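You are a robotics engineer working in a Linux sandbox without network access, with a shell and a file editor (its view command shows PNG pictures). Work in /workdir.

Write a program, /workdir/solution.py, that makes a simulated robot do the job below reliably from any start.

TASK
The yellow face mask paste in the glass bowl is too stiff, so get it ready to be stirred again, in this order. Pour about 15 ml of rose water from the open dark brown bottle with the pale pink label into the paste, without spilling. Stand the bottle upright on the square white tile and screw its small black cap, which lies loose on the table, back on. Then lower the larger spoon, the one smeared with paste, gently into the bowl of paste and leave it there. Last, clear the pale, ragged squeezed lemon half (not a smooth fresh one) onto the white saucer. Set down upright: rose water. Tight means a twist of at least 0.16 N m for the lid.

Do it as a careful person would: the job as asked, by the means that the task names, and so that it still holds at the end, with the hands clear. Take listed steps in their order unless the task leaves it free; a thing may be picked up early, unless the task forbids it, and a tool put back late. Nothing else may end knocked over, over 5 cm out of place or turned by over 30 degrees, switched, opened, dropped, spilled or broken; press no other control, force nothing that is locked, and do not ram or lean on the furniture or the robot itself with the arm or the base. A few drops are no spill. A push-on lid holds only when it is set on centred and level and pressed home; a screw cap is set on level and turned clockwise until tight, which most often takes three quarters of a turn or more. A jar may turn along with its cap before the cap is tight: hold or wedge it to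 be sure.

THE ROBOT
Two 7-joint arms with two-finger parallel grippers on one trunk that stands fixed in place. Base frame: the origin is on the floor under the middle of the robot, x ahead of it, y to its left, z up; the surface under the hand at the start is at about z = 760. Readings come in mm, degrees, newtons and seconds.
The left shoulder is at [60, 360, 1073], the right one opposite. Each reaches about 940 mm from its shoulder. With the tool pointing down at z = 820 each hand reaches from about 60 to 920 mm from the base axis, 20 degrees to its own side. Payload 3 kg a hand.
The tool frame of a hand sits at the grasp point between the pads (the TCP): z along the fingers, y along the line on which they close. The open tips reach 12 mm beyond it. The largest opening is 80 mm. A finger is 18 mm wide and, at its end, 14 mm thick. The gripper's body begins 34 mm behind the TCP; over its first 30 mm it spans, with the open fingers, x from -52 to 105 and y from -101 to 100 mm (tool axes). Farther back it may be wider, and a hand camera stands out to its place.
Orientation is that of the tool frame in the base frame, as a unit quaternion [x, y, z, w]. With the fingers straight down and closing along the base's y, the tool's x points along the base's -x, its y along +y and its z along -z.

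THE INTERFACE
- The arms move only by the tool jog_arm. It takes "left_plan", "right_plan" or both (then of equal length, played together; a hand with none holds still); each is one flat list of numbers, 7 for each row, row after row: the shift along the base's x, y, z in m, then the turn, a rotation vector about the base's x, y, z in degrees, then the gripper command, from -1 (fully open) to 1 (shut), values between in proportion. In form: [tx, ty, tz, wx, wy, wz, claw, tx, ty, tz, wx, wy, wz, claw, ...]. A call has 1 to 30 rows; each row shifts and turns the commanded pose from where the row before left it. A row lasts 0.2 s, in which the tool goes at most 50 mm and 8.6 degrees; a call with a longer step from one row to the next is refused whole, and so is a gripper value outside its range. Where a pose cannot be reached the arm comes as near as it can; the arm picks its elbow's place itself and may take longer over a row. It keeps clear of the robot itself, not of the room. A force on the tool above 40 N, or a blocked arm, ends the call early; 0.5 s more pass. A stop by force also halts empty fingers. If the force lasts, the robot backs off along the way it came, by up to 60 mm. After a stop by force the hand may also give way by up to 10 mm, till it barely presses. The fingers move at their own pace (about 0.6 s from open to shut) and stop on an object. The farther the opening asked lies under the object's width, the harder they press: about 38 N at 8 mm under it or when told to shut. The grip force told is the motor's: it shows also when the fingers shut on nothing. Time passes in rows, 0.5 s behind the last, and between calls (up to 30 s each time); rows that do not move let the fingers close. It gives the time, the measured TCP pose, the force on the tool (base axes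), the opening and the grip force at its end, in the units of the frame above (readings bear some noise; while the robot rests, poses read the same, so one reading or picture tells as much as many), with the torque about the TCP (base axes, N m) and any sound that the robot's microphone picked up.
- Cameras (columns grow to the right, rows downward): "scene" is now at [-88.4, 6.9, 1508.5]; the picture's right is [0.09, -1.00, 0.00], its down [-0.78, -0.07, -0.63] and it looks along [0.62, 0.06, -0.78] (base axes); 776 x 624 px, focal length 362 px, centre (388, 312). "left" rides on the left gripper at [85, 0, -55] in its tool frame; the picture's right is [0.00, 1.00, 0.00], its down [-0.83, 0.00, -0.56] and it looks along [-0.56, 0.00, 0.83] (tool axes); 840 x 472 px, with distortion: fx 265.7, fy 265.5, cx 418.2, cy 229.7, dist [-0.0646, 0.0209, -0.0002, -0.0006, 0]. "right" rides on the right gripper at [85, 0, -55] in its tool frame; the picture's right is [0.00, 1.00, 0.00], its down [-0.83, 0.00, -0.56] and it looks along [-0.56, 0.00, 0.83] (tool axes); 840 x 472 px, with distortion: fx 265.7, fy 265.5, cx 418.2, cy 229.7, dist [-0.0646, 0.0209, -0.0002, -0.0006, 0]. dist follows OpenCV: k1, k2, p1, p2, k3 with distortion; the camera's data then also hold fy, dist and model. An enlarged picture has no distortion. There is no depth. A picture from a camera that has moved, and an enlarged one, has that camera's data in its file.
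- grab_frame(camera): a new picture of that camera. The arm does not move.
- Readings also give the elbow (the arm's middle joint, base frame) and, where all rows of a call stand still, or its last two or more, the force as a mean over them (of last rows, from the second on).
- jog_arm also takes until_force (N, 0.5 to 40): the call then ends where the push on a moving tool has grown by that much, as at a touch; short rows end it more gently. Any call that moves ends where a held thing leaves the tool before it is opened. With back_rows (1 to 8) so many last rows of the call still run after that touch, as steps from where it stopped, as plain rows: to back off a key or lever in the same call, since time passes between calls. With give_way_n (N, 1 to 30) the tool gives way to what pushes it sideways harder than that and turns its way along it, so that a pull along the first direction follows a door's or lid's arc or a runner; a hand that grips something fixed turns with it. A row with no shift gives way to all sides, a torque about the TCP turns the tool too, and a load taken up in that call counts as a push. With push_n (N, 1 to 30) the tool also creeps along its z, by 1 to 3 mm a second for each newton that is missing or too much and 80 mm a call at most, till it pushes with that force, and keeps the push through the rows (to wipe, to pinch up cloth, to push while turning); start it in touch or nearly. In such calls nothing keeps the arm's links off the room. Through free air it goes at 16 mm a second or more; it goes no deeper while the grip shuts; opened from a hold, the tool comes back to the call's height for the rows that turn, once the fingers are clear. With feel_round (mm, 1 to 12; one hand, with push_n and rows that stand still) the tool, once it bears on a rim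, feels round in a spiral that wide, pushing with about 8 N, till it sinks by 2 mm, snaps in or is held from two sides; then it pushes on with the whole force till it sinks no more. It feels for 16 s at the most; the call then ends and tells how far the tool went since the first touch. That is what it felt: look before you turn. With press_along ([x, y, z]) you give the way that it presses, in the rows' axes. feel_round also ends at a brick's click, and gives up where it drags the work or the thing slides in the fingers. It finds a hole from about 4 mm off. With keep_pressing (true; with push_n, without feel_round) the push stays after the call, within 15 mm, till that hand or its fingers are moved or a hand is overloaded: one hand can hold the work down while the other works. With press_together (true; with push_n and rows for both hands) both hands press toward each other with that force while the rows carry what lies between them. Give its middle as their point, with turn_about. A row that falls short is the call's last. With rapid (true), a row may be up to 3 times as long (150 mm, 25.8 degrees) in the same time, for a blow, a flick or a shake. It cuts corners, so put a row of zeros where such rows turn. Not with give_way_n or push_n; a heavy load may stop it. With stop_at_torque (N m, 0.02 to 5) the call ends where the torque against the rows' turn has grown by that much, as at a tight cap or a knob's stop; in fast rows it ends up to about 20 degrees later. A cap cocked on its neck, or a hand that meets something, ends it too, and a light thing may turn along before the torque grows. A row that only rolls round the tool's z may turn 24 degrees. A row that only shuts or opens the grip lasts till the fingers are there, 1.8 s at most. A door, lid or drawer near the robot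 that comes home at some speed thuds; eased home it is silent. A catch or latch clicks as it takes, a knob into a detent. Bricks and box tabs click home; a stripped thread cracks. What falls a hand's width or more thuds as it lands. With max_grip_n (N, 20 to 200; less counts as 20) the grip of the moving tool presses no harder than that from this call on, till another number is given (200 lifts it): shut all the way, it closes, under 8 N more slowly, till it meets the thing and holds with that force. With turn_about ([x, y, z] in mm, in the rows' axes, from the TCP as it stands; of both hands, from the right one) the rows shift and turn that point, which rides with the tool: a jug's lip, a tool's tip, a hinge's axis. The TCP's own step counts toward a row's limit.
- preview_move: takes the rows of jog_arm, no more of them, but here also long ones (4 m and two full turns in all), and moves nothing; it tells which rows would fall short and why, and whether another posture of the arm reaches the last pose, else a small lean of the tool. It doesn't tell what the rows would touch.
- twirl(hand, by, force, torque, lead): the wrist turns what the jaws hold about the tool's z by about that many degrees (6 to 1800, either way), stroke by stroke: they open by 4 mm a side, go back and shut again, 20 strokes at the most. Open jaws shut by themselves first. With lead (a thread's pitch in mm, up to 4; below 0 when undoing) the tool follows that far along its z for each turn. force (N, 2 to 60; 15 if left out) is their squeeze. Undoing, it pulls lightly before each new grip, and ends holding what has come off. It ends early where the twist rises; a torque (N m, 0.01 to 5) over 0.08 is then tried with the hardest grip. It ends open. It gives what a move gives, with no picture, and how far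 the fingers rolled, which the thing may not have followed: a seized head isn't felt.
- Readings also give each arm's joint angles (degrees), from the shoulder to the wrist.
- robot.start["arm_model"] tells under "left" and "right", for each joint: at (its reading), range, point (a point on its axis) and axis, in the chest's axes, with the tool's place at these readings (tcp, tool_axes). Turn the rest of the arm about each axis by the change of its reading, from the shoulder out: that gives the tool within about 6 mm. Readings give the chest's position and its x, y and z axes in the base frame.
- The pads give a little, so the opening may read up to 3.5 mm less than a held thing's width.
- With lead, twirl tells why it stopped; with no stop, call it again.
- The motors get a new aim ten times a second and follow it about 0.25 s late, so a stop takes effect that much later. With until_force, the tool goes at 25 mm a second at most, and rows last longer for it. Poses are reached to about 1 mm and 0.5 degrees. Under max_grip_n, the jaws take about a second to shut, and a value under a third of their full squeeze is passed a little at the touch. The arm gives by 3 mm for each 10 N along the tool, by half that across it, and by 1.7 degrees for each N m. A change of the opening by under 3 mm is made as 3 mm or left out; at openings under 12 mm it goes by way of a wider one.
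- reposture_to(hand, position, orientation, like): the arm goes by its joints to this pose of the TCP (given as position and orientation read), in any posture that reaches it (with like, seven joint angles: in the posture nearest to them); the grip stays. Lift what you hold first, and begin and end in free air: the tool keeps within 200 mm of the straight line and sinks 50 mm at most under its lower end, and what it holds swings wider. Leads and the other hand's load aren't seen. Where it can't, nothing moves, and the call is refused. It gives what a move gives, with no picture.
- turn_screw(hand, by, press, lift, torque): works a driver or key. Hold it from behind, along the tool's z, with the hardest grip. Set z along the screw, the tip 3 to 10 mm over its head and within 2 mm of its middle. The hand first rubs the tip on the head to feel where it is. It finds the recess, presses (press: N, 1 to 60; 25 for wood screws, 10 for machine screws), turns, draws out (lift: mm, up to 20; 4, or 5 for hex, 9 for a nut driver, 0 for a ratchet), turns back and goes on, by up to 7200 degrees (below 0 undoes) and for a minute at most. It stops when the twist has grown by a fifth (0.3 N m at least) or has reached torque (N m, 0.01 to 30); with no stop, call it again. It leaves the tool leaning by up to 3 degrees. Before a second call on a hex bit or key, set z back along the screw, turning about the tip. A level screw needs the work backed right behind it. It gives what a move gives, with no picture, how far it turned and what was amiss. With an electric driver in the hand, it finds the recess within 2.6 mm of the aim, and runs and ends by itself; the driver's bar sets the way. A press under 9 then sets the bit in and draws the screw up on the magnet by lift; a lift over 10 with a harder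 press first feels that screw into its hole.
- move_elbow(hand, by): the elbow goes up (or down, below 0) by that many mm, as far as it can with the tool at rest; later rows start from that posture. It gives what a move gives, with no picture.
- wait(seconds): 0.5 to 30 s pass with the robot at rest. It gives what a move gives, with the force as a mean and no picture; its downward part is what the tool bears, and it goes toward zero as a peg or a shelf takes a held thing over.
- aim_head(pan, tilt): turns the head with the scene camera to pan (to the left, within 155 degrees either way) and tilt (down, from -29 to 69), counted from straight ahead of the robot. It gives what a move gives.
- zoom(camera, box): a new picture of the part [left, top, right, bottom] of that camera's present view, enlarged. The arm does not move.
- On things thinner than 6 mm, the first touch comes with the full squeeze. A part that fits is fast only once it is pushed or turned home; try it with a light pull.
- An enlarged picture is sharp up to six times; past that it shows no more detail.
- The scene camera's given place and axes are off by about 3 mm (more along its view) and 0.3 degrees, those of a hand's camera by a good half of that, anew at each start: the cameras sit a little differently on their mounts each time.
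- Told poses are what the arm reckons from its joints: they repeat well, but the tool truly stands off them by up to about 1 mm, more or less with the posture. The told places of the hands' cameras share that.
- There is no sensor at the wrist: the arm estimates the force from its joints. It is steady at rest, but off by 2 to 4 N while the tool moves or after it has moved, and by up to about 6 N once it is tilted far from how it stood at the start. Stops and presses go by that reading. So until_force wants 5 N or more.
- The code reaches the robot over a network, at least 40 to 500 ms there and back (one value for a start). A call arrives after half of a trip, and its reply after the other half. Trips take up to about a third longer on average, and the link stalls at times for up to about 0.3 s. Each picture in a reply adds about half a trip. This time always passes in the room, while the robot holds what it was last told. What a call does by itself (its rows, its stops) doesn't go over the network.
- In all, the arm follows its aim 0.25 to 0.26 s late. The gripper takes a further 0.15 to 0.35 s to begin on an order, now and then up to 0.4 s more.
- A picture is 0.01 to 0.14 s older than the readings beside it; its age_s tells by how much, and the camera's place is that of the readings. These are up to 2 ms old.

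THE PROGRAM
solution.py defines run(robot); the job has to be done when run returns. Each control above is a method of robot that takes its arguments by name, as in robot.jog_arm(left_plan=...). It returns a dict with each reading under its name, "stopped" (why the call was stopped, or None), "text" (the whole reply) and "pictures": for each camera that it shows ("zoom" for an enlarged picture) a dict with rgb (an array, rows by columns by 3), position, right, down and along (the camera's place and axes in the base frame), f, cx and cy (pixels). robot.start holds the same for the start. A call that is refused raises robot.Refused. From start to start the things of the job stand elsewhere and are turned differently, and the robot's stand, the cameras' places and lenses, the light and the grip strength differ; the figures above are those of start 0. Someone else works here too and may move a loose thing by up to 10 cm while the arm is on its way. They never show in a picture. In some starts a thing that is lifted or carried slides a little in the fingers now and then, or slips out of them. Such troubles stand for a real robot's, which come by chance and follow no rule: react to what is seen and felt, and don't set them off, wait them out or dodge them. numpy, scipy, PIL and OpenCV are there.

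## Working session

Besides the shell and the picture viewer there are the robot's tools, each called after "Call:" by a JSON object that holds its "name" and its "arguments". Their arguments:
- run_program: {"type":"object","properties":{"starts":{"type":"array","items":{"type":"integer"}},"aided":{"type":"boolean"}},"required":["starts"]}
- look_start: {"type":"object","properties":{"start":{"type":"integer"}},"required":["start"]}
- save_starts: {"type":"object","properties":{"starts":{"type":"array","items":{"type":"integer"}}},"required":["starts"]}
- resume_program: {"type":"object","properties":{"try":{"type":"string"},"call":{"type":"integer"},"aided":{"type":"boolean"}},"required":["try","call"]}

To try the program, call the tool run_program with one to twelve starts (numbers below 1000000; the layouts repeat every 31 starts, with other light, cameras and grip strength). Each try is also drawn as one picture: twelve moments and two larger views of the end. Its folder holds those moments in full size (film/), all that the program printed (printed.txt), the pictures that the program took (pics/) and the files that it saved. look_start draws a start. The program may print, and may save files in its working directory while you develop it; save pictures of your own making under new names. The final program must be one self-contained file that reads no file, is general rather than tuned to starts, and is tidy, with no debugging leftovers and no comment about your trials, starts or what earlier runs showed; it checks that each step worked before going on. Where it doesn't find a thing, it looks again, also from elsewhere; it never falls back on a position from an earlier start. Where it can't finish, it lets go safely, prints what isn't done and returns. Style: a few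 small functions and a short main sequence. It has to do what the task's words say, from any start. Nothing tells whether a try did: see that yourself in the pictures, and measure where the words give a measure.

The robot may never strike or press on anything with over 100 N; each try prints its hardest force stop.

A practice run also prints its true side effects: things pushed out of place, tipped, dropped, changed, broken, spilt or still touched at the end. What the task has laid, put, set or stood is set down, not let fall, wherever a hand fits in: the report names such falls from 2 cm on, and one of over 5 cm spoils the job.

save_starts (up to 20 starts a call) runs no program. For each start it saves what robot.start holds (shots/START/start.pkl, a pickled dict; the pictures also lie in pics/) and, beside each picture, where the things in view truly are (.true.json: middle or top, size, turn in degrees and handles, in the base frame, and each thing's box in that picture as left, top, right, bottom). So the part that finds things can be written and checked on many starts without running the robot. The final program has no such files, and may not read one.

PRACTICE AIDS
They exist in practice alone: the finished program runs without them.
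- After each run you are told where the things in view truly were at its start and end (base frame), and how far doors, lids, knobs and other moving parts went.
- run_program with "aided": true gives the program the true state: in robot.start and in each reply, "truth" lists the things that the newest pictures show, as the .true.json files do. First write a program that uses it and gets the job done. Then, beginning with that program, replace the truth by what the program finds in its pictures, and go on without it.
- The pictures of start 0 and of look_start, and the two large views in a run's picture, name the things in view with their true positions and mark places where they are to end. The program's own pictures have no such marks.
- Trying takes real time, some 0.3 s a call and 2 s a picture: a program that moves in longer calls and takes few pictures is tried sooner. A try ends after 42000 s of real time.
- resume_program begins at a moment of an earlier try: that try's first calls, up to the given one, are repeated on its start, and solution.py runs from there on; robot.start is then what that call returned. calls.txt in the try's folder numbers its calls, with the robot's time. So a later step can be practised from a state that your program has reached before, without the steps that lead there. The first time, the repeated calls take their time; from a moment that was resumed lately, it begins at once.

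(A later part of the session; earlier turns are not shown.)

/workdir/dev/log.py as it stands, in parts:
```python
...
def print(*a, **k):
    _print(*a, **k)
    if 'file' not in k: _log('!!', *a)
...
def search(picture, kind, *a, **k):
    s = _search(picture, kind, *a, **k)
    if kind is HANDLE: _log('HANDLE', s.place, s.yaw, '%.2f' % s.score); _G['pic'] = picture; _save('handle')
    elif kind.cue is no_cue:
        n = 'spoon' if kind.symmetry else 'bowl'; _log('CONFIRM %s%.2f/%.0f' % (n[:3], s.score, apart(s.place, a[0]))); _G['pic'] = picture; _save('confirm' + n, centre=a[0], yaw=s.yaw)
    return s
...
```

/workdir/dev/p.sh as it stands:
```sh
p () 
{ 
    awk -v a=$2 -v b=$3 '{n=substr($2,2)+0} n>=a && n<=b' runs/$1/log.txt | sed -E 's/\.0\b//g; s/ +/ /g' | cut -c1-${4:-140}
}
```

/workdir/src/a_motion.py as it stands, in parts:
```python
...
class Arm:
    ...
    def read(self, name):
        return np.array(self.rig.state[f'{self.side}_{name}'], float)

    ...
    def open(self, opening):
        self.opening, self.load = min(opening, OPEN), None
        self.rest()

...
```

Call:
{"name": "run_program", "arguments": {"starts": [140,141,142,143,144,145,146,149,151,153,154], "aided": true}}

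```text
start 140: the program ran to its end; ended at 993 s after 538 calls; force stops 0; side effects: none; picture: runs/035_start140/film.png
truly, at the start (base frame, mm): rose water bottle middle [474.0, -230.0, 811.0], turned -75.0 degrees; glass mixing bowl middle [827.0, 1.0, 784.0], turned 44.0 degrees; white test tile middle [716.0, -187.0, 763.0], turned -134.0 degrees; dessert spoon middle [588.0, -83.0, 767.0], turned -73.0 degrees; squeezed lemon half middle [668.0, 125.0, 775.0]; saucer middle [825.0, 231.0, 770.0], turned 62.0 degrees; lid middle [490.0, 10.0, 770.0], turned 90.0 degrees; lid middle [405.0, -455.0, 841.0], turned 110.0 degrees; teaspoon middle [535.0, -435.0, 767.0], turned 98.0 degrees; dial middle [515.0, 485.0, 808.0], turned to 0.0 degrees (shut 0.0, open 355.0); cornflour tub middle [405.0, -455.0, 801.0], turned 110.0 degrees; kitchen timer middle [515.0, 485.0, 777.0], turned 70.0 degrees; empty glass bowl middle [675.0, 475.0, 784.0], turned 90.0 degrees; lid middle [410.0, -575.0, 852.0], turned 125.0 degrees
truly, at the end (base frame, mm): rose water bottle middle [718.0, -188.0, 818.0], turned -76.0 degrees; glass mixing bowl middle [827.0, 1.0, 784.0], turned 44.0 degrees; white test tile middle [716.0, -187.0, 763.0], turned -134.0 degrees; dessert spoon middle [588.0, -83.0, 767.0], turned -73.0 degrees; squeezed lemon half middle [668.0, 125.0, 775.0]; saucer middle [825.0, 231.0, 770.0], turned 62.0 degrees; lid middle [405.0, -455.0, 841.0], turned 110.0 degrees; lid middle [410.0, -575.0, 852.0], turned 125.0 degrees; cornflour tub middle [405.0, -455.0, 801.0], turned 110.0 degrees; dial middle [515.0, 485.0, 808.0], turned to 0.0 degrees (shut 0.0, open 355.0); lid middle [525.0, -585.0, 829.0], turned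 130.0 degrees; honey jar middle [410.0, -575.0, 808.0], turned 125.0 degrees; kitchen timer middle [515.0, 485.0, 777.0], turned 70.0 degrees; teaspoon middle [535.0, -435.0, 767.0], turned 98.0 degrees; turmeric jar middle [525.0, -585.0, 796.0], turned 130.0 degrees; kitchen scale middle [465.0, 635.0, 769.0], turned 90.0 degrees
truly, parts that move: dial turns from 0 (shut) to 355 (open) degrees: 0 at the start, 0 to 0 on the way, 0 at the end; kitchen scale tare button slides from 0 (shut) to 2 (open) mm: -0 at the start, -0 to -0 on the way, -0 at the end
Trying to screw the cap on: there is no free way for the hand
Trying to screw the cap on: there is no free way for the hand
Trying to screw the cap on: there is no free way for the hand
Trying to screw the cap on: there is no free way for the hand
Trying to screw the cap on: there is no free way for the hand
Trying to screw the cap on: there is no free way for the hand
Trying to screw the cap on: there is no free way for the hand
Trying to screw the cap on: there is no free way for the hand
Not done: screw the cap on; lay the spoon in the bowl; clear the lemon onto the saucer

start 141: the program ran to its end; ended at 494 s after 311 calls; force stops 0; side effects: none; picture: runs/035_start141/film.png
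truly, at the start (base frame, mm): rose water bottle middle [661.0, -123.0, 811.0], turned 40.0 degrees; glass mixing bowl middle [790.0, -23.0, 784.0], turned 23.0 degrees; white test tile middle [478.0, -196.0, 763.0], turned 5.0 degrees; dessert spoon middle [318.0, 214.0, 767.0], turned 52.0 degrees; squeezed lemon half middle [568.0, 125.0, 775.0]; saucer middle [751.0, 243.0, 770.0], turned -33.0 degrees; dial middle [415.0, 485.0, 808.0], turned to 0.0 degrees (shut 0.0, open 355.0); empty glass bowl middle [575.0, 475.0, 784.0], turned 90.0 degrees; fresh lemon half middle [735.0, -355.0, 774.0]; kitchen timer middle [415.0, 485.0, 777.0], turned 70.0 degrees; lid middle [390.0, 10.0, 770.0], turned 90.0 degrees; teaspoon middle [435.0, -435.0, 767.0], turned 98.0 degrees; lid middle [305.0, -455.0, 841.0], turned 110.0 degrees; lemon juicer middle [560.0, -550.0, 797.0], turned 120.0 degrees; fresh lemon half middle [755.0, -445.0, 773.0]; lid middle [565.0, 600.0, 842.0], turned 90.0 degrees
truly, at the end (base frame, mm): rose water bottle middle [479.0, -195.0, 818.0], turned 35.0 degrees; glass mixing bowl middle [790.0, -23.0, 784.0], turned 23.0 degrees; white test tile middle [478.0, -196.0, 763.0], turned 5.0 degrees; dessert spoon middle [741.0, -29.0, 803.0], turned 9.0 degrees; squeezed lemon half middle [753.0, 240.0, 779.0]; saucer middle [752.0, 242.0, 770.0], turned -33.0 degrees; lid middle [305.0, -455.0, 841.0], turned 110.0 degrees; lid middle [310.0, -575.0, 852.0], turned 125.0 degrees; dial middle [415.0, 485.0, 808.0], turned to 0.0 degrees (shut 0.0, open 355.0); lid middle [425.0, -585.0, 829.0], turned 130.0 degrees; cornflour tub middle [305.0, -455.0, 801.0], turned 110.0 degrees; kitchen timer middle [415.0, 485.0, 777.0], turned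 70.0 degrees; teaspoon middle [435.0, -435.0, 767.0], turned 98.0 degrees; honey jar middle [310.0, -575.0, 808.0], turned 125.0 degrees; lid middle [565.0, 600.0, 842.0], turned 90.0 degrees; turmeric jar middle [425.0, -585.0, 796.0], turned 130.0 degrees
truly, parts that move: dial turns from 0 (shut) to 355 (open) degrees: 0 at the start, 0 to 0 on the way, 0 at the end; kitchen scale tare button slides from 0 (shut) to 2 (open) mm: -0 at the start, -0 to -0 on the way, -0 at the end
Done.

start 142: the program ran to its end; ended at 495 s after 334 calls; force stops 0; side effects: none; picture: runs/035_start142/film.png
truly, at the start (base frame, mm): rose water bottle middle [691.0, -83.0, 811.0], turned -84.0 degrees; glass mixing bowl middle [676.0, -238.0, 784.0], turned 68.0 degrees; white test tile middle [419.0, -311.0, 763.0], turned 157.0 degrees; dessert spoon middle [354.0, 216.0, 767.0], turned -55.0 degrees; squeezed lemon half middle [568.0, 25.0, 775.0]; saucer middle [814.0, 116.0, 770.0], turned -167.0 degrees; lid middle [390.0, -90.0, 770.0], turned 90.0 degrees; empty glass bowl middle [575.0, 375.0, 784.0], turned 90.0 degrees; dial middle [415.0, 385.0, 808.0], turned to 0.0 degrees (shut 0.0, open 355.0); teaspoon middle [435.0, -535.0, 767.0], turned 98.0 degrees; kitchen timer middle [415.0, 385.0, 777.0], turned 70.0 degrees; fresh lemon half middle [735.0, -455.0, 774.0]; lid middle [305.0, -555.0, 841.0], turned 110.0 degrees; lid middle [565.0, 500.0, 842.0], turned 90.0 degrees
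truly, at the end (base frame, mm): rose water bottle middle [419.0, -315.0, 818.0], turned -126.0 degrees; glass mixing bowl middle [676.0, -238.0, 784.0], turned 68.0 degrees; white test tile middle [419.0, -311.0, 763.0], turned 157.0 degrees; dessert spoon middle [645.0, -200.0, 803.0], turned -50.0 degrees; squeezed lemon half middle [813.0, 117.0, 779.0]; saucer middle [813.0, 115.0, 770.0], turned -166.0 degrees; lid middle [419.0, -315.0, 863.0], turned 137.0 degrees; lid middle [305.0, -555.0, 841.0], turned 110.0 degrees; dial middle [415.0, 385.0, 808.0], turned to 0.0 degrees (shut 0.0, open 355.0); lid middle [565.0, 500.0, 842.0], turned 90.0 degrees; kitchen timer middle [415.0, 385.0, 777.0], turned 70.0 degrees; cornflour tub middle [305.0, -555.0, 801.0], turned 110.0 degrees; kitchen scale middle [365.0, 535.0, 769.0], turned 90.0 degrees; teaspoon middle [435.0, -535.0, 767.0], turned 98.0 degrees; lid middle [310.0, -675.0, 852.0], turned 125.0 degrees; small glass jar middle [565.0, 500.0, 803.0], turned 90.0 degrees
truly, parts that move: dial turns from 0 (shut) to 355 (open) degrees: 0 at the start, 0 to 0 on the way, 0 at the end; kitchen scale tare button slides from 0 (shut) to 2 (open) mm: -0 at the start, -0 to -0 on the way, -0 at the end
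Trying to lay the spoon in the bowl: the spoon seems to have been moved
Done.

start 143: the program ran to its end; ended at 517 s after 345 calls; force stops 0; side effects: none; picture: runs/035_start143/film.png
truly, at the start (base frame, mm): rose water bottle middle [494.0, 107.0, 811.0], turned 125.0 degrees; glass mixing bowl middle [719.0, -156.0, 784.0], turned -104.0 degrees; white test tile middle [392.0, -237.0, 763.0], turned 79.0 degrees; dessert spoon middle [383.0, 166.0, 767.0], turned 103.0 degrees; squeezed lemon half middle [618.0, 125.0, 775.0]; saucer middle [879.0, 320.0, 770.0], turned 69.0 degrees; dial middle [465.0, 485.0, 808.0], turned to 0.0 degrees (shut 0.0, open 355.0); teaspoon middle [485.0, -435.0, 767.0], turned 98.0 degrees; fresh lemon half middle [785.0, -355.0, 774.0]; kitchen timer middle [465.0, 485.0, 777.0], turned 70.0 degrees; empty glass bowl middle [625.0, 475.0, 784.0], turned 90.0 degrees; lid middle [355.0, -455.0, 841.0], turned 110.0 degrees; lemon juicer middle [610.0, -550.0, 797.0], turned 120.0 degrees; lid middle [440.0, 10.0, 770.0], turned 90.0 degrees; fresh lemon half middle [805.0, -445.0, 773.0]; lid middle [475.0, -585.0, 829.0], turned 130.0 degrees
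truly, at the end (base frame, mm): rose water bottle middle [393.0, -237.0, 818.0], turned 95.0 degrees; glass mixing bowl middle [719.0, -156.0, 784.0], turned -104.0 degrees; white test tile middle [392.0, -237.0, 763.0], turned 79.0 degrees; dessert spoon middle [683.0, -122.0, 803.0], turned -39.0 degrees; squeezed lemon half middle [870.0, 320.0, 779.0]; saucer middle [877.0, 322.0, 770.0], turned 68.0 degrees; lid middle [355.0, -455.0, 841.0], turned 110.0 degrees; lid middle [360.0, -575.0, 852.0], turned 125.0 degrees; dial middle [465.0, 485.0, 808.0], turned to 0.0 degrees (shut 0.0, open 355.0); lid middle [393.0, -237.0, 863.0], turned 140.0 degrees; cornflour tub middle [355.0, -455.0, 801.0], turned 110.0 degrees; lid middle [475.0, -585.0, 829.0], turned 130.0 degrees; honey jar middle [360.0, -575.0, 808.0], turned 125.0 degrees; kitchen timer middle [465.0, 485.0, 777.0], turned 70.0 degrees; teaspoon middle [485.0, -435.0, 767.0], turned 98.0 degrees; turmeric jar middle [475.0, -585.0, 796.0], turned 130.0 degrees
truly, parts that move: dial turns from 0 (shut) to 355 (open) degrees: 0 at the start, 0 to 0 on the way, 0 at the end; kitchen scale tare button slides from 0 (shut) to 2 (open) mm: -0 at the start, -0 to -0 on the way, -0 at the end
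Done.

start 144: the program ran to its end; ended at 554 s after 360 calls; force stops 0; side effects: none; picture: runs/035_start144/film.png
truly, at the start (base frame, mm): rose water bottle middle [591.0, 100.0, 811.0], turned 167.0 degrees; glass mixing bowl middle [771.0, -102.0, 784.0], turned 32.0 degrees; white test tile middle [640.0, -284.0, 763.0], turned -33.0 degrees; dessert spoon middle [498.0, 272.0, 767.0], turned 140.0 degrees; squeezed lemon half middle [718.0, 76.0, 775.0]; saucer middle [889.0, 210.0, 770.0], turned -26.0 degrees; lid middle [455.0, -505.0, 841.0], turned 110.0 degrees; dial middle [565.0, 435.0, 808.0], turned to 0.0 degrees (shut 0.0, open 355.0); teaspoon middle [585.0, -485.0, 767.0], turned 98.0 degrees; kitchen timer middle [565.0, 435.0, 777.0], turned 70.0 degrees; cornflour tub middle [455.0, -505.0, 801.0], turned 110.0 degrees; lid middle [540.0, -40.0, 770.0], turned 90.0 degrees; empty glass bowl middle [725.0, 425.0, 784.0], turned 90.0 degrees; lid middle [460.0, -625.0, 852.0], turned 125.0 degrees; lid middle [575.0, -635.0, 829.0], turned 130.0 degrees
truly, at the end (base frame, mm): rose water bottle middle [642.0, -282.0, 818.0], turned 165.0 degrees; glass mixing bowl middle [771.0, -102.0, 784.0], turned 32.0 degrees; white test tile middle [640.0, -284.0, 763.0], turned -33.0 degrees; dessert spoon middle [809.0, -133.0, 803.0], turned 140.0 degrees; squeezed lemon half middle [880.0, 213.0, 779.0]; saucer middle [889.0, 211.0, 770.0], turned -25.0 degrees; lid middle [455.0, -505.0, 841.0], turned 110.0 degrees; lid middle [460.0, -625.0, 852.0], turned 125.0 degrees; cornflour tub middle [455.0, -505.0, 801.0], turned 110.0 degrees; dial middle [565.0, 435.0, 808.0], turned to 0.0 degrees (shut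 0.0, open 355.0); honey jar middle [460.0, -625.0, 808.0], turned 125.0 degrees; kitchen timer middle [565.0, 435.0, 777.0], turned 70.0 degrees; lid middle [642.0, -282.0, 863.0], turned 132.0 degrees; lid middle [575.0, -635.0, 829.0], turned 130.0 degrees; kitchen scale middle [515.0, 585.0, 769.0], turned 90.0 degrees; teaspoon middle [585.0, -485.0, 767.0], turned 98.0 degrees
truly, parts that move: dial turns from 0 (shut) to 355 (open) degrees: 0 at the start, 0 to 0 on the way, 0 at the end; kitchen scale tare button slides from 0 (shut) to 2 (open) mm: -0 at the start, -0 to -0 on the way, -0 at the end
Trying to lay the spoon in the bowl: the spoon seems to have been moved
Done.

start 145: the program ran to its end; ended at 469 s after 310 calls; force stops 0; side effects: none; picture: runs/035_start145/film.png
truly, at the start (base frame, mm): rose water bottle middle [362.0, -141.0, 811.0], turned -78.0 degrees; glass mixing bowl middle [706.0, 25.0, 784.0], turned 142.0 degrees; white test tile middle [609.0, -188.0, 763.0], turned 58.0 degrees; dessert spoon middle [346.0, 185.0, 767.0], turned -90.0 degrees; squeezed lemon half middle [568.0, 125.0, 775.0]; saucer middle [802.0, 225.0, 770.0], turned -64.0 degrees; fresh lemon half middle [735.0, -355.0, 774.0]; fresh lemon half middle [756.0, -445.0, 773.0]; empty glass bowl middle [575.0, 475.0, 784.0], turned 90.0 degrees; teaspoon middle [435.0, -435.0, 767.0], turned 98.0 degrees; dial middle [415.0, 485.0, 808.0], turned to 0.0 degrees (shut 0.0, open 355.0); lid middle [565.0, 600.0, 842.0], turned 90.0 degrees; lemon juicer middle [560.0, -550.0, 797.0], turned 120.0 degrees; lemon middle [750.0, -560.0, 788.0], turned 160.0 degrees; kitchen timer middle [415.0, 485.0, 777.0], turned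 70.0 degrees; small glass jar middle [565.0, 600.0, 803.0], turned 90.0 degrees
truly, at the end (base frame, mm): rose water bottle middle [610.0, -188.0, 818.0], turned -87.0 degrees; glass mixing bowl middle [706.0, 25.0, 784.0], turned 142.0 degrees; white test tile middle [609.0, -188.0, 763.0], turned 58.0 degrees; dessert spoon middle [755.0, 27.0, 803.0], turned 179.0 degrees; squeezed lemon half middle [801.0, 222.0, 779.0]; saucer middle [802.0, 225.0, 770.0], turned -64.0 degrees; lid middle [305.0, -455.0, 841.0], turned 110.0 degrees; lid middle [310.0, -575.0, 852.0], turned 125.0 degrees; dial middle [415.0, 485.0, 808.0], turned to 0.0 degrees (shut 0.0, open 355.0); lid middle [425.0, -585.0, 829.0], turned 130.0 degrees; cornflour tub middle [305.0, -455.0, 801.0], turned 110.0 degrees; kitchen timer middle [415.0, 485.0, 777.0], turned 70.0 degrees; teaspoon middle [435.0, -435.0, 767.0], turned 98.0 degrees; lid middle [565.0, 600.0, 842.0], turned 90.0 degrees; honey jar middle [310.0, -575.0, 808.0], turned 125.0 degrees; turmeric jar middle [425.0, -585.0, 796.0], turned 130.0 degrees
truly, parts that move: dial turns from 0 (shut) to 355 (open) degrees: 0 at the start, 0 to 0 on the way, 0 at the end; kitchen scale tare button slides from 0 (shut) to 2 (open) mm: -0 at the start, -0 to -0 on the way, -0 at the end
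Done.

start 146: the program ran to its end; ended at 989 s after 525 calls; force stops 0; side effects: rose water tipped; spilled 13 ml or g; something was spilt; picture: runs/035_start146/film.png
truly, at the start (base frame, mm): rose water bottle middle [514.0, -2.0, 811.0], turned -112.0 degrees; glass mixing bowl middle [685.0, -81.0, 784.0], turned 70.0 degrees; white test tile middle [514.0, -295.0, 763.0], turned -33.0 degrees; dessert spoon middle [368.0, 117.0, 767.0], turned -147.0 degrees; squeezed lemon half middle [618.0, 75.0, 775.0]; saucer middle [629.0, 229.0, 770.0], turned 109.0 degrees; empty glass bowl middle [625.0, 425.0, 784.0], turned 90.0 degrees; dial middle [465.0, 435.0, 808.0], turned to 0.0 degrees (shut 0.0, open 355.0); lid middle [440.0, -40.0, 770.0], turned 90.0 degrees; lid middle [615.0, 550.0, 842.0], turned 90.0 degrees; kitchen timer middle [465.0, 435.0, 777.0], turned 70.0 degrees; lid middle [355.0, -505.0, 841.0], turned 110.0 degrees; teaspoon middle [485.0, -485.0, 767.0], turned 98.0 degrees; small glass jar middle [615.0, 550.0, 803.0], turned 90.0 degrees; cornflour tub middle [355.0, -505.0, 801.0], turned 110.0 degrees
truly, at the end (base frame, mm): rose water bottle middle [531.0, -330.0, 789.0], turned -140.0 degrees; glass mixing bowl middle [685.0, -81.0, 784.0], turned 70.0 degrees; white test tile middle [514.0, -295.0, 763.0], turned -33.0 degrees; dessert spoon middle [368.0, 117.0, 767.0], turned -147.0 degrees; squeezed lemon half middle [618.0, 75.0, 775.0]; saucer middle [629.0, 229.0, 770.0], turned 109.0 degrees; lid middle [355.0, -505.0, 841.0], turned 110.0 degrees; dial middle [465.0, 435.0, 808.0], turned to 0.0 degrees (shut 0.0, open 355.0); lid middle [360.0, -625.0, 852.0], turned 125.0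 degrees; cornflour tub middle [355.0, -505.0, 801.0], turned 110.0 degrees; kitchen timer middle [465.0, 435.0, 777.0], turned 70.0 degrees; lid middle [475.0, -635.0, 829.0], turned 130.0 degrees; teaspoon middle [485.0, -485.0, 767.0], turned 98.0 degrees; lid middle [615.0, 550.0, 842.0], turned 90.0 degrees; honey jar middle [360.0, -625.0, 808.0], turned 125.0 degrees; kitchen scale middle [415.0, 585.0, 769.0], turned 90.0 degrees
truly, parts that move: dial turns from 0 (shut) to 355 (open) degrees: 0 at the start, 0 to 0 on the way, 0 at the end; kitchen scale tare button slides from 0 (shut) to 2 (open) mm: -0 at the start, -0 to -0 on the way, -0 at the end
Trying to screw the cap on: the cap does not go onto the neck
Trying to screw the cap on: there is no free way for the hand
Trying to screw the cap on: there is no free way for the hand
Trying to screw the cap on: the right arm has stopped in row 4 (right hand): the held thing left the tool; the commanded pose is now the measured one
Trying to screw the cap on: there is no free way for the hand
Trying to screw the cap on: there is no free way for the hand
Trying to screw the cap on: there is no free way for the hand
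Trying to screw the cap on: there is no free way for the hand
Not done: screw the cap on; lay the spoon in the bowl; clear the lemon onto the saucer

start 149: the program ran to its end; ended at 537 s after 357 calls; force stops 0; side effects: none; picture: runs/035_start149/film.png
truly, at the start (base frame, mm): rose water bottle middle [318.0, -113.0, 811.0], turned 64.0 degrees; glass mixing bowl middle [743.0, -140.0, 784.0], turned 57.0 degrees; white test tile middle [475.0, -124.0, 763.0], turned 1.0 degrees; dessert spoon middle [369.0, 83.0, 767.0], turned 149.0 degrees; squeezed lemon half middle [568.0, 25.0, 775.0]; saucer middle [713.0, 118.0, 770.0], turned -167.0 degrees; dial middle [415.0, 385.0, 808.0], turned to 0.0 degrees (shut 0.0, open 355.0); fresh lemon half middle [735.0, -455.0, 774.0]; empty glass bowl middle [575.0, 375.0, 784.0], turned 90.0 degrees; kitchen timer middle [415.0, 385.0, 777.0], turned 70.0 degrees; lid middle [390.0, -90.0, 770.0], turned 90.0 degrees; teaspoon middle [435.0, -535.0, 767.0], turned 98.0 degrees; lid middle [565.0, 500.0, 842.0], turned 90.0 degrees; fresh lemon half middle [756.0, -545.0, 773.0]
truly, at the end (base frame, mm): rose water bottle middle [477.0, -122.0, 818.0], turned -15.0 degrees; glass mixing bowl middle [743.0, -140.0, 784.0], turned 57.0 degrees; white test tile middle [475.0, -124.0, 763.0], turned 1.0 degrees; dessert spoon middle [775.0, -177.0, 803.0], turned 131.0 degrees; squeezed lemon half middle [717.0, 117.0, 779.0]; saucer middle [715.0, 116.0, 770.0], turned -168.0 degrees; lid middle [305.0, -555.0, 841.0], turned 110.0 degrees; dial middle [415.0, 385.0, 808.0], turned to 0.0 degrees (shut 0.0, open 355.0); lid middle [565.0, 500.0, 842.0], turned 90.0 degrees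; kitchen timer middle [415.0, 385.0, 777.0], turned 70.0 degrees; cornflour tub middle [305.0, -555.0, 801.0], turned 110.0 degrees; kitchen scale middle [365.0, 535.0, 769.0], turned 90.0 degrees; teaspoon middle [435.0, -535.0, 767.0], turned 98.0 degrees; lid middle [310.0, -675.0, 852.0], turned 125.0 degrees; small glass jar middle [565.0, 500.0, 803.0], turned 90.0 degrees; kitchen scale tare button middle [451.0, 590.0, 779.0], slid to -0.0 (shut 0.0, open 2.0)
truly, parts that move: dial turns from 0 (shut) to 355 (open) degrees: 0 at the start, 0 to 0 on the way, 0 at the end; kitchen scale tare button slides from 0 (shut) to 2 (open) mm: -0 at the start, -0 to -0 on the way, -0 at the end
Trying to stand the bottle on the tile: the bottle slides in the fingers
Done.

start 151: the program ran to its end; ended at 947 s after 480 calls; force stops 0; side effects: rose water tipped; spilled 22 ml or g; something was spilt; picture: runs/035_start151/film.png
truly, at the start (base frame, mm): rose water bottle middle [397.0, -166.0, 811.0], turned 74.0 degrees; glass mixing bowl middle [688.0, -211.0, 784.0], turned -52.0 degrees; white test tile middle [499.0, -159.0, 763.0], turned -96.0 degrees; dessert spoon middle [376.0, 101.0, 767.0], turned -90.0 degrees; squeezed lemon half middle [568.0, 25.0, 775.0]; saucer middle [639.0, 184.0, 770.0], turned -116.0 degrees; empty glass bowl middle [575.0, 375.0, 784.0], turned 90.0 degrees; teaspoon middle [435.0, -535.0, 767.0], turned 98.0 degrees; lid middle [565.0, 500.0, 842.0], turned 90.0 degrees; fresh lemon half middle [735.0, -455.0, 774.0]; dial middle [415.0, 385.0, 808.0], turned to 0.0 degrees (shut 0.0, open 355.0); lid middle [305.0, -555.0, 841.0], turned 110.0 degrees; lid middle [390.0, -90.0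, 770.0], turned 90.0 degrees
truly, at the end (base frame, mm): rose water bottle middle [340.0, -132.0, 782.0], turned 63.0 degrees; glass mixing bowl middle [688.0, -211.0, 784.0], turned -52.0 degrees; white test tile middle [499.0, -159.0, 763.0], turned -96.0 degrees; dessert spoon middle [376.0, 101.0, 767.0], turned -90.0 degrees; squeezed lemon half middle [568.0, 25.0, 775.0]; saucer middle [639.0, 184.0, 770.0], turned -116.0 degrees; lid middle [305.0, -555.0, 841.0], turned 110.0 degrees; dial middle [415.0, 385.0, 808.0], turned to 0.0 degrees (shut 0.0, open 355.0); lid middle [565.0, 500.0, 842.0], turned 90.0 degrees; kitchen timer middle [415.0, 385.0, 777.0], turned 70.0 degrees; cornflour tub middle [305.0, -555.0, 801.0], turned 110.0 degrees; teaspoon middle [435.0, -535.0, 767.0], turned 98.0 degrees; kitchen scale middle [365.0, 535.0, 769.0], turned 90.0 degrees; lid middle [310.0, -675.0, 852.0], turned 125.0 degrees; small glass jar middle [565.0, 500.0, 803.0], turned 90.0 degrees; kitchen scale tare button middle [451.0, 590.0, 779.0], slid to -0.0 (shut 0.0, open 2.0)
truly, parts that move: dial turns from 0 (shut) to 355 (open) degrees: 0 at the start, 0 to 0 on the way, 0 at the end; kitchen scale tare button slides from 0 (shut) to 2 (open) mm: -0 at the start, -0 to -0 on the way, -0 at the end
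Trying to pour the rose water: the right arm has stopped in row 4 (right hand): the held thing left the tool; the commanded pose is now the measured one
Trying to pour the rose water: the bottle is nowhere to be seen
Trying to pour the rose water: the bottle is nowhere to be seen
Trying to pour the rose water: the bottle is nowhere to be seen
Trying to pour the rose water: the bottle is nowhere to be seen
Trying to pour the rose water: the bottle is nowhere to be seen
Trying to pour the rose water: the bottle is nowhere to be seen
Trying to pour the rose water: the bottle is nowhere to be seen
Not done: pour the rose water; stand the bottle on the tile; screw the cap on; lay the spoon in the bowl; clear the lemon onto the saucer

start 153: the program ran to its end; ended at 601 s after 412 calls; force stops 0; side effects: none; picture: runs/035_start153/film.png
truly, at the start (base frame, mm): rose water bottle middle [605.0, -199.0, 811.0], turned -38.0 degrees; glass mixing bowl middle [750.0, -108.0, 784.0], turned -157.0 degrees; white test tile middle [526.0, -103.0, 763.0], turned -87.0 degrees; dessert spoon middle [463.0, 175.0, 767.0], turned -49.0 degrees; squeezed lemon half middle [718.0, 126.0, 775.0]; saucer middle [874.0, 258.0, 770.0], turned 172.0 degrees; lid middle [455.0, -455.0, 841.0], turned 110.0 degrees; teaspoon middle [585.0, -435.0, 767.0], turned 98.0 degrees; cornflour tub middle [455.0, -455.0, 801.0], turned 110.0 degrees; lid middle [575.0, -585.0, 829.0], turned 130.0 degrees; lid middle [460.0, -575.0, 852.0], turned 125.0 degrees; lid middle [540.0, 10.0, 770.0], turned 90.0 degrees; turmeric jar middle [575.0, -585.0, 796.0], turned 130.0 degrees; lemon juicer middle [710.0, -550.0, 797.0], turned 120.0 degrees; honey jar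 middle [460.0, -575.0, 808.0], turned 125.0 degrees; fresh lemon half middle [885.0, -355.0, 774.0]
truly, at the end (base frame, mm): rose water bottle middle [526.0, -103.0, 818.0], turned -45.0 degrees; glass mixing bowl middle [750.0, -108.0, 784.0], turned -157.0 degrees; white test tile middle [526.0, -103.0, 763.0], turned -87.0 degrees; dessert spoon middle [709.0, -81.0, 803.0], turned -29.0 degrees; squeezed lemon half middle [872.0, 262.0, 779.0]; saucer middle [874.0, 259.0, 770.0], turned 172.0 degrees; lid middle [455.0, -455.0, 841.0], turned 110.0 degrees; lid middle [460.0, -575.0, 852.0], turned 125.0 degrees; cornflour tub middle [455.0, -455.0, 801.0], turned 110.0 degrees; honey jar middle [460.0, -575.0, 808.0], turned 125.0 degrees; dial middle [565.0, 485.0, 808.0], turned to 0.0 degrees (shut 0.0, open 355.0); lid middle [575.0, -585.0, 829.0], turned 130.0 degrees; kitchen timer middle [565.0, 485.0, 777.0], turned 70.0 degrees; teaspoon middle [585.0, -435.0, 767.0], turned 98.0 degrees; turmeric jar middle [575.0, -585.0, 796.0], turned 130.0 degrees; kitchen scale middle [515.0, 635.0, 769.0], turned 90.0 degrees
truly, parts that move: dial turns from 0 (shut) to 355 (open) degrees: 0 at the start, 0 to 0 on the way, 0 at the end
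Trying to stand the bottle on the tile: the bottle slides in the fingers
Trying to lay the spoon in the bowl: the spoon seems to have been moved
Done.

start 154: the program ran to its end; ended at 555 s after 330 calls; force stops 0; side effects: none; picture: runs/035_start154/film.png
truly, at the start (base frame, mm): rose water bottle middle [537.0, -218.0, 811.0], turned 163.0 degrees; glass mixing bowl middle [706.0, -135.0, 784.0], turned -159.0 degrees; white test tile middle [396.0, -185.0, 763.0], turned -117.0 degrees; dessert spoon middle [412.0, 135.0, 767.0], turned 84.0 degrees; squeezed lemon half middle [618.0, 75.0, 775.0]; saucer middle [728.0, 234.0, 770.0], turned -53.0 degrees; teaspoon middle [485.0, -485.0, 767.0], turned 98.0 degrees; lid middle [355.0, -505.0, 841.0], turned 110.0 degrees; empty glass bowl middle [625.0, 425.0, 784.0], turned 90.0 degrees; lid middle [475.0, -635.0, 829.0], turned 130.0 degrees; lemon juicer middle [610.0, -600.0, 797.0], turned 120.0 degrees; fresh lemon half middle [785.0, -405.0, 774.0]; cornflour tub middle [355.0, -505.0, 801.0], turned 110.0 degrees; lid middle [360.0, -625.0, 852.0], turned 125.0 degrees; turmeric jar middle [475.0, -635.0, 796.0], turned 130.0 degrees; dial middle [465.0, 435.0, 808.0], turned to 0.0 degrees (shut 0.0, open 355.0)
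truly, at the end (base frame, mm): rose water bottle middle [395.0, -183.0, 818.0], turned 155.0 degrees; glass mixing bowl middle [706.0, -135.0, 784.0], turned -159.0 degrees; white test tile middle [396.0, -185.0, 763.0], turned -117.0 degrees; dessert spoon middle [674.0, -172.0, 803.0], turned 50.0 degrees; squeezed lemon half middle [726.0, 233.0, 779.0]; saucer middle [728.0, 234.0, 770.0], turned -53.0 degrees; lid middle [355.0, -505.0, 841.0], turned 110.0 degrees; dial middle [465.0, 435.0, 808.0], turned to 0.0 degrees (shut 0.0, open 355.0); lid middle [360.0, -625.0, 852.0], turned 125.0 degrees; cornflour tub middle [355.0, -505.0, 801.0], turned 110.0 degrees; kitchen timer middle [465.0, 435.0, 777.0], turned 70.0 degrees; lid middle [475.0, -635.0, 829.0], turned 130.0 degrees; lid middle [395.0, -183.0, 863.0], turned 151.0 degrees; teaspoon middle [485.0, -485.0, 767.0], turned 98.0 degrees; lid middle [615.0, 550.0, 842.0], turned 90.0 degrees; honey jar middle [360.0, -625.0, 808.0], turned 125.0 degrees
truly, parts that move: dial turns from 0 (shut) to 355 (open) degrees: 0 at the start, 0 to 0 on the way, 0 at the end; kitchen scale tare button slides from 0 (shut) to 2 (open) mm: -0 at the start, -0 to -0 on the way, -0 at the end
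Done.
```

```bash
cd /workdir; cp -r src src_035; python dev/sum.py 035 150 | grep -v "nowhere\|free way"
```

```text
== 140 (L16) ml 15.8 [48.4, 53.7, 59.2, 62.0] 78.5 80.3 81.0 | strokes 0 [] free<=0.00 [] | | capH:0.42/2 | conf bow0.37/2 bow0.37/5 bow0.39/1
       991.9 #536 !! Not done: screw the cap on; lay the spoon in the bowl; clear the lemon onto the saucer
== 141 (L17) ml 15.6 [55.3, 65.2, 68.7] 81.5 82.7 | strokes 8 [0.03, 0.65, 0.72] free<=0.18 874.0 |  [0.7 3.8 0. ] 2 0.72 | lemS:1.00/15 | conf bow0.36/3 bow0.36/4 spo0.76/1
== 142 (L18) ml 13.7 [51.9, 60.7, 63.7] 80.0 81.6 | strokes 8 [0.01, 0.32, 0.4] free<=0.09 874.0 |  [8.1 1.1 0. ] 2 0.82 | botS:0.65/19 | conf bow0.41/5 bow0.44/5 spo0.09/24 spo0.70/1
       307.7 #211    MOVED cap [417, -313, 864] -> [419, -315, 863] yaw 137 tilt 0 z [853, 873]
       355.1 #233    MOVED dessert spoon [354, 216, 767] -> [347, 138, 767] yaw -53 tilt 4 z [758, 776]
       355.1 #235 !! Trying to lay the spoon in the bowl: the spoon seems to have been moved
== 143 (L19) ml 17.4 [55.3, 65.5, 66.8, 70.3] 81.5 82.7 83.1 | strokes 8 [0.02, 0.68, 0.55] free<=0.05 874.0 |  [22.7  5.2  0. ] 4 0.57 | | conf bow0.41/4 bow0.44/5 bow0.43/5 spo0.77/5
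       492.9 #324    MOVED squeezed lemon half [871, 318, 781] -> [870, 321, 779] yaw None tilt None z None
       492.9 #324    MOVED saucer [879, 320, 770] -> [877, 323, 770] yaw 68 tilt 0 z [760, 780]
== 144 (L20) ml 14.9 [46.3, 53.4, 59.1] 77.6 79.5 | strokes 9 [0.25, 0.55, 0.63] free<=0.04 874.0 |  [21.7 -0.5  0. ] -2 0.77 | botH:0.57/11 capH:0.47/1 | conf bow0.39/3 bow0.41/3 spo0.08/24 spo0.66/1
       244.7 #160    MOVED rose water bottle [643, -284, 818] -> [641, -280, 819] yaw 165 tilt 3 z [766, 872]
       246.4 #163    MOVED rose water bottle [641, -280, 819] -> [642, -283, 818] yaw 165 tilt 0 z [767, 870]
       416.5 #257    MOVED dessert spoon [498, 272, 767] -> [494, 197, 767] yaw 144 tilt 4 z [758, 776]
       416.5 #259 !! Trying to lay the spoon in the bowl: the spoon seems to have been moved
== 145 (L21) ml 14.7 [51.2, 60.7, 63.8] 79.7 81.0 | strokes 8 [-0.02, 0.34, 0.44] free<=0.07 874.0 |  [ 7.2 -2.   0. ] -4 0.84 | botS:0.58/24 capH:0.49/1 | conf bow0.38/3 bow0.38/4 spo0.67/1
       446 #290    MOVED squeezed lemon half [803, 224, 780] -> [801, 222, 779] yaw None tilt None z None
== 146 (L22) ml 14.4 [61.5, 72.0, 73.9] 84.2 85.3 | strokes 0 [] free<=0.00 [] | | botS:0.62/24 botH:0.04/28 capH:0.48/2 | conf bow0.42/4 bow0.41/1
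       325.2 #194 stopped jog_arm stopped in row 11 (left hand): it sank and bears again, or is held from two sides; the commanded pose is now the measured 
       375.2 #220 stopped jog_arm stopped in row 12 (left hand): it sank and bears again, or is held from two sides; the commanded pose is now the measured 
       379.4 #224 !! Trying to screw the cap on: the cap does not go onto the neck
       399 #233    MOVED rose water bottle [517, -304, 818] -> [532, -330, 789] yaw -140 tilt 90 z [766, 811]
       623.3 #341 stopped jog_arm stopped in row 4 (right hand): the held thing left the tool; the commanded pose is now the measured one
       623.3 #341    MOVED cap [499, 0, 830] -> [548, -91, 773] yaw 90 tilt 4 z [762, 784]
       623.3 #341 !! Trying to screw the cap on: the right arm has stopped in row 4 (right hand): the held thing left the tool; the commanded pose is now th
       624.2 #342    MOVED cap [548, -91, 773] -> [550, -90, 770] yaw 87 tilt 0 z [760, 780]
       833.9 #440    MOVED cap [499, 0, 770] -> [498, -3, 770] yaw 101 tilt 0 z [760, 780]
       988.2 #523 !! Not done: screw the cap on; lay the spoon in the bowl; clear the lemon onto the saucer
== 149 (L25) ml 15.5 [57.1, 65.5, 70.4] 82.2 83.9 | strokes 10 [0.19, 0.28, 0.39] free<=0.24 874.0 |  [20.9 -1.1  0. ] -2 0.77 | botH:0.58/12 | conf bow0.41/4 bow0.41/4 spo0.67/1
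       156.6 #109 !! Trying to stand the bottle on the tile: the bottle slides in the fingers
== 151 (L27) ml 10.8 [55.4, 64.7] 81.5 | strokes 0 [] free<=0.00 [] | | | conf bow0.43/3
       141.3 #82 stopped jog_arm stopped in row 4 (right hand): the held thing left the tool; the commanded pose is now the measured one
       141.3 #82    MOVED rose water bottle [398, -164, 854] -> [340, -132, 782] yaw 63 tilt 90 z [760, 803]
       141.3 #82 !! Trying to pour the rose water: the right arm has stopped in row 4 (right hand): the held thing left the tool; the commanded pose is now 
       946 #478 !! Not done: pour the rose water; stand the bottle on the tile; screw the cap on; lay the spoon in the bowl; clear the lemon onto the saucer
== 153 (L29) ml 15.1 [53.7, 62.7, 65.1, 66.7] 80.8 82.3 82.7 | strokes 8 [-0.01, 0.66, 0.57] free<=0.04 874.0 |  [7.3 2.4 0. ] 4 0.78 | botS:0.63/28 botH:0.03/16 | conf bow0.43/5 bow0.46/4 bow0.46/5 spo0.10/23 spo0.69/0
       189.1 #137 !! Trying to stand the bottle on the tile: the bottle slides in the fingers
       464.5 #313    MOVED dessert spoon [463, 175, 767] -> [444, 101, 767] yaw -47 tilt 4 z [758, 776]
       464.5 #315 !! Trying to lay the spoon in the bowl: the spoon seems to have been moved
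       579.2 #392    MOVED squeezed lemon half [871, 261, 781] -> [873, 261, 779] yaw None tilt None z None
== 154 (L30) ml 15.2 [57.7, 65.5, 68.9, 70.7] 82.5 84.3 84.8 | strokes 8 [0.04, 0.34, 0.53] free<=0.11 874.0 |  [21.9  0.   0. ] -2 0.48 | bowH:0.59/5 capH:0.49/2 | conf bow0.42/5 bow0.41/5 bow0.42/6 spo0.79/4
```

```bash
cd /workdir && . dev/p.sh; n=$(grep -m1 "left the tool" runs/035_start151/log.txt | awk '{print substr($2,2)}'); p 035_start151 $((n-22)) $((n+1)) 140 | grep -v DEPTH; sed -n "$((n-3)),$((n+1))p" runs/035_start151/calls.txt
```

```text
 113.2 #60 stopped jog_arm stopped in row 21 (right hand): the force on the tool changed by as much as was asked; the commanded pose now lie
 114.7 #63 mouth [ 397.6 -163.1 863.8] 0.73 guess [ 398. -166.3 863.1] true [397, -164, 811] yaw 65 tilt 0 z [760, 863]
 122.5 #67 mouth [ 397.6 -163. 863.9] 0.73 guess [ 397.1 -163.3 863.1] true [397, -164, 811] yaw 65 tilt 0 z [760, 863]
 128.3 #71 in hand right rose water bottle [ 0.7 -0.7 -3.5] tilt 0 pitch 22.1 w 41.5
 128.3 #71 shut right 41.5 33.9
 129.6 #74 mouth [ 397.6 -162.9 878.2] 0.75 guess [ 397.1 -162.8 876.4] true [397, -163, 826] yaw 65 tilt 0 z [774, 877]
 132.8 #77 mouth [ 397.6 -162.9 891.8] 0.77 guess [ 397.1 -162.9 890.8] true [397, -163, 839] yaw 65 tilt 0 z [788, 891]
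 135.9 #80 mouth [ 398.1 -163.7 906.3] 0.76 guess [ 397.1 -163.6 905.1] true [398, -164, 854] yaw 65 tilt 0 z [802, 905]
 135.9 #81 choose 252 right rating 0.89 cost 0.00 yaw 110 pitch 67 1.4s
 141.3 #82 stopped jog_arm stopped in row 4 (right hand): the held thing left the tool; the commanded pose is now the measured one
 141.3 #82 MOVED rose water bottle [398, -164, 854] -> [340, -132, 782] yaw 63 tilt 90 z [760, 803]
 141.3 #82 !! Trying to pour the rose water: the right arm has stopped in row 4 (right hand): the held thing left the tool; the commanded po
79 136.3 s grab_frame
80 136.9 s zoom
81 139.6 s preview_move
82 141.3 s jog_arm
83 142.4 s jog_arm
```

```bash
cd /workdir && sed -n '/^def measure_bottle/,/^def draining/p;/^def tilt_bottle/,/^def stand_bottle/p' src_026/d_steps.py; for d in runs/02[356]*; do echo $(basename $d) $(grep ANGLE $d/log.txt | head -3 | sed -E 's/.*mouth//'); done; cat > dev/t1.py <<'EOF'
import glob,re,sys,numpy as np
R=[]
for d in sorted(sum((glob.glob('runs/%s*'%a) for a in sys.argv[1:]),[])):
    L=open(d+'/log.txt').read().split('\n'); o=[]
    for i,l in enumerate(L):
        if 'TILT' in l:
            t,roll,F=map(float,re.search(r'TILT (\S+) roll (\S+) F (\S+)',l).groups())
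            a=[float(x.split('ANGLE')[1].split()[0]) for x in L[i:] if 'ANGLE' in x][:1]; dep=[float(x.split()[-1]) for x in L[i:] if 'DEPTH' in x][:1]
            if a and dep: o.append('A%.1f dT%+.2f r%+.0f res%+.1f'%(a[0],t-a[0],roll,dep[0]-2.3*(a[0]-53.5))); R.append((a[0],t,dep[0],roll,len(o)>1))
    print(d[5:],'F',F,' | '.join(o))
R=np.array(R)
for name,X in (('cmd',[R[:,0]]),('meas',[R[:,1]]),('meas+roll',[R[:,1],abs(R[:,3])]),('meas+later',[R[:,1],R[:,4]])):
    X=np.array([np.ones(len(R))]+X).T; c=np.linalg.lstsq(X,R[:,2],rcond=None)[0]; print(name,c.round(3),'sd %.2f'%np.std(R[:,2]-X@c))
EOF
python dev/t1.py 035
```

```text
def measure_bottle(rig):
    """Of the bottle held upright: its mouth in the tool's frame, and how deep the settled water stands under the mouth."""
    rig.call('wait', seconds=5)
    mouth, (position, rotation) = find_mouth(rig), rig.right.pose
    depth = np.mean([liquid_depth(rig.zoom('right', mouth, 14), mouth) for _ in range(3)])
    if np.isnan(depth):
        raise Trouble('the level of the rose water is not to be seen')
    return (mouth - position) @ rotation, depth


def draining(depth):
def tilt_bottle(rig, mouth, angle):
    """Tilts the bottle over the bowl until the flow has ended, and brings it upright again."""
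    def plan(_):
        return rig.choose(pourings(rig, mouth, angle, rig.right.winding(rig.right.pose)), rig.posts(), 42)

    arm, (leaning, low, brim, tilted, *back) = approach(rig, 'bowl', plan, 1)
    arm.move(leaning, low, brim, speed=12, swing=3)
    arm.move(tilted, swing=0.8)
    rig.call('wait', seconds=5)
    arm.move(*back, speed=12, swing=4)


def pour(rig):
    """Pours in portions, each aimed by what the one before has taken out of the bottle."""
    take_bottle(rig)
    mouth, depth = measure_bottle(rig)
    rig.goal_depth, bias = rig.goal_depth or depth + DOSE, 0
    for _ in range(7):
        lacking = rig.goal_depth - depth
        if lacking < 1.2:
            return
        angle = draining(depth + (0.7 if lacking > 8 else 1) * lacking) + bias
        tilt_bottle(rig, mouth, angle)
        mouth, depth = measure_bottle(rig)
        bias = 0.3 * bias + 0.7 * (angle - draining(depth))
    raise Trouble('too little rose water has run out')


def stand_bottle(rig):
023_start31 [ 49.2 0.5 -20. ] [ 49.3 0.4 -19.8]
023_start32 [ 49.1 0.8 -19.2] [ 49.4 0.7 -19.3]
023_start33 [ 49.9 0.4 -20.5]
025_start31 [ 49.3 0.8 -18.9] [ 49.2 0.5 -19.1]
026_start66 [ 48.3 0.2 -19.8] [ 48.8 0.2 -19.3]
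026_start70 [ 50.8 -0.1 -18.6] [ 50.4 0. -18.9]
026_start72 [ 50.2 0.8 -19.5] [ 50.7 0.3 -18. ]
026_start75 [ 49.3 0. -20.9] [ 49.3 0.2 -20.9]
026_start85 [ 51.1 0.5 -18.3] [ 51.1 0.2 -16.2] [ 48.4 0.2 -14.9]
026_start86 [ 49.9 0.4 -19.9]
026_start88 [ 48.5 -0.2 -20.5] [ 48.7 -0.3 -20.7]
026_start90 [ 50.2 0.1 -20.1] [ 50. 0.4 -20.3]
035_start140 F 31.3 A78.5 dT-0.42 r-19 res-3.8 | A80.3 dT-0.35 r-20 res-2.4 | A81.0 dT+0.15 r-20 res-1.2
035_start141 F 33.2 A81.5 dT-0.01 r-20 res+0.8 | A82.7 dT-0.06 r-20 res+1.5
035_start142 F 21.5 A80.0 dT+0.21 r+0 res-0.2 | A81.6 dT-0.69 r-0 res-0.9
035_start143 F 30.9 A81.5 dT+0.17 r+1 res+1.1 | A82.7 dT-0.32 r+0 res-0.4 | A83.1 dT+0.20 r-0 res+2.1
035_start144 F 37.5 A77.6 dT+0.05 r+0 res-2.0 | A79.5 dT-0.06 r+0 res-0.7
035_start145 F 20.5 A79.7 dT+0.12 r-0 res+0.4 | A81.0 dT+0.42 r-0 res+0.6
035_start146 F 31.7 A84.2 dT-0.12 r+0 res+1.4 | A85.3 dT+0.12 r+0 res+0.8
035_start149 F 24.0 A82.2 dT-0.14 r+0 res-0.5 | A83.9 dT+0.01 r+0 res+0.5
035_start151 F 30.4 A81.5 dT-0.18 r-0 res+0.3
035_start153 F 35.7 A80.8 dT-0.09 r-0 res-0.1 | A82.3 dT-0.73 r-0 res-1.1 | A82.7 dT-0.15 r+0 res-0.4
035_start154 F 35.4 A82.5 dT+0.19 r-0 res-1.0 | A84.3 dT-0.04 r-0 res-1.9 | A84.8 dT-0.34 r+0 res-1.3
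cmd [-147.671    2.597] sd 1.22
meas [-148.124    2.605] sd 1.04
meas+roll [-1.46715e+02  2.58800e+00 -1.40000e-02] sd 1.03
meas+later [-150.166    2.632   -0.262] sd 1.03
```

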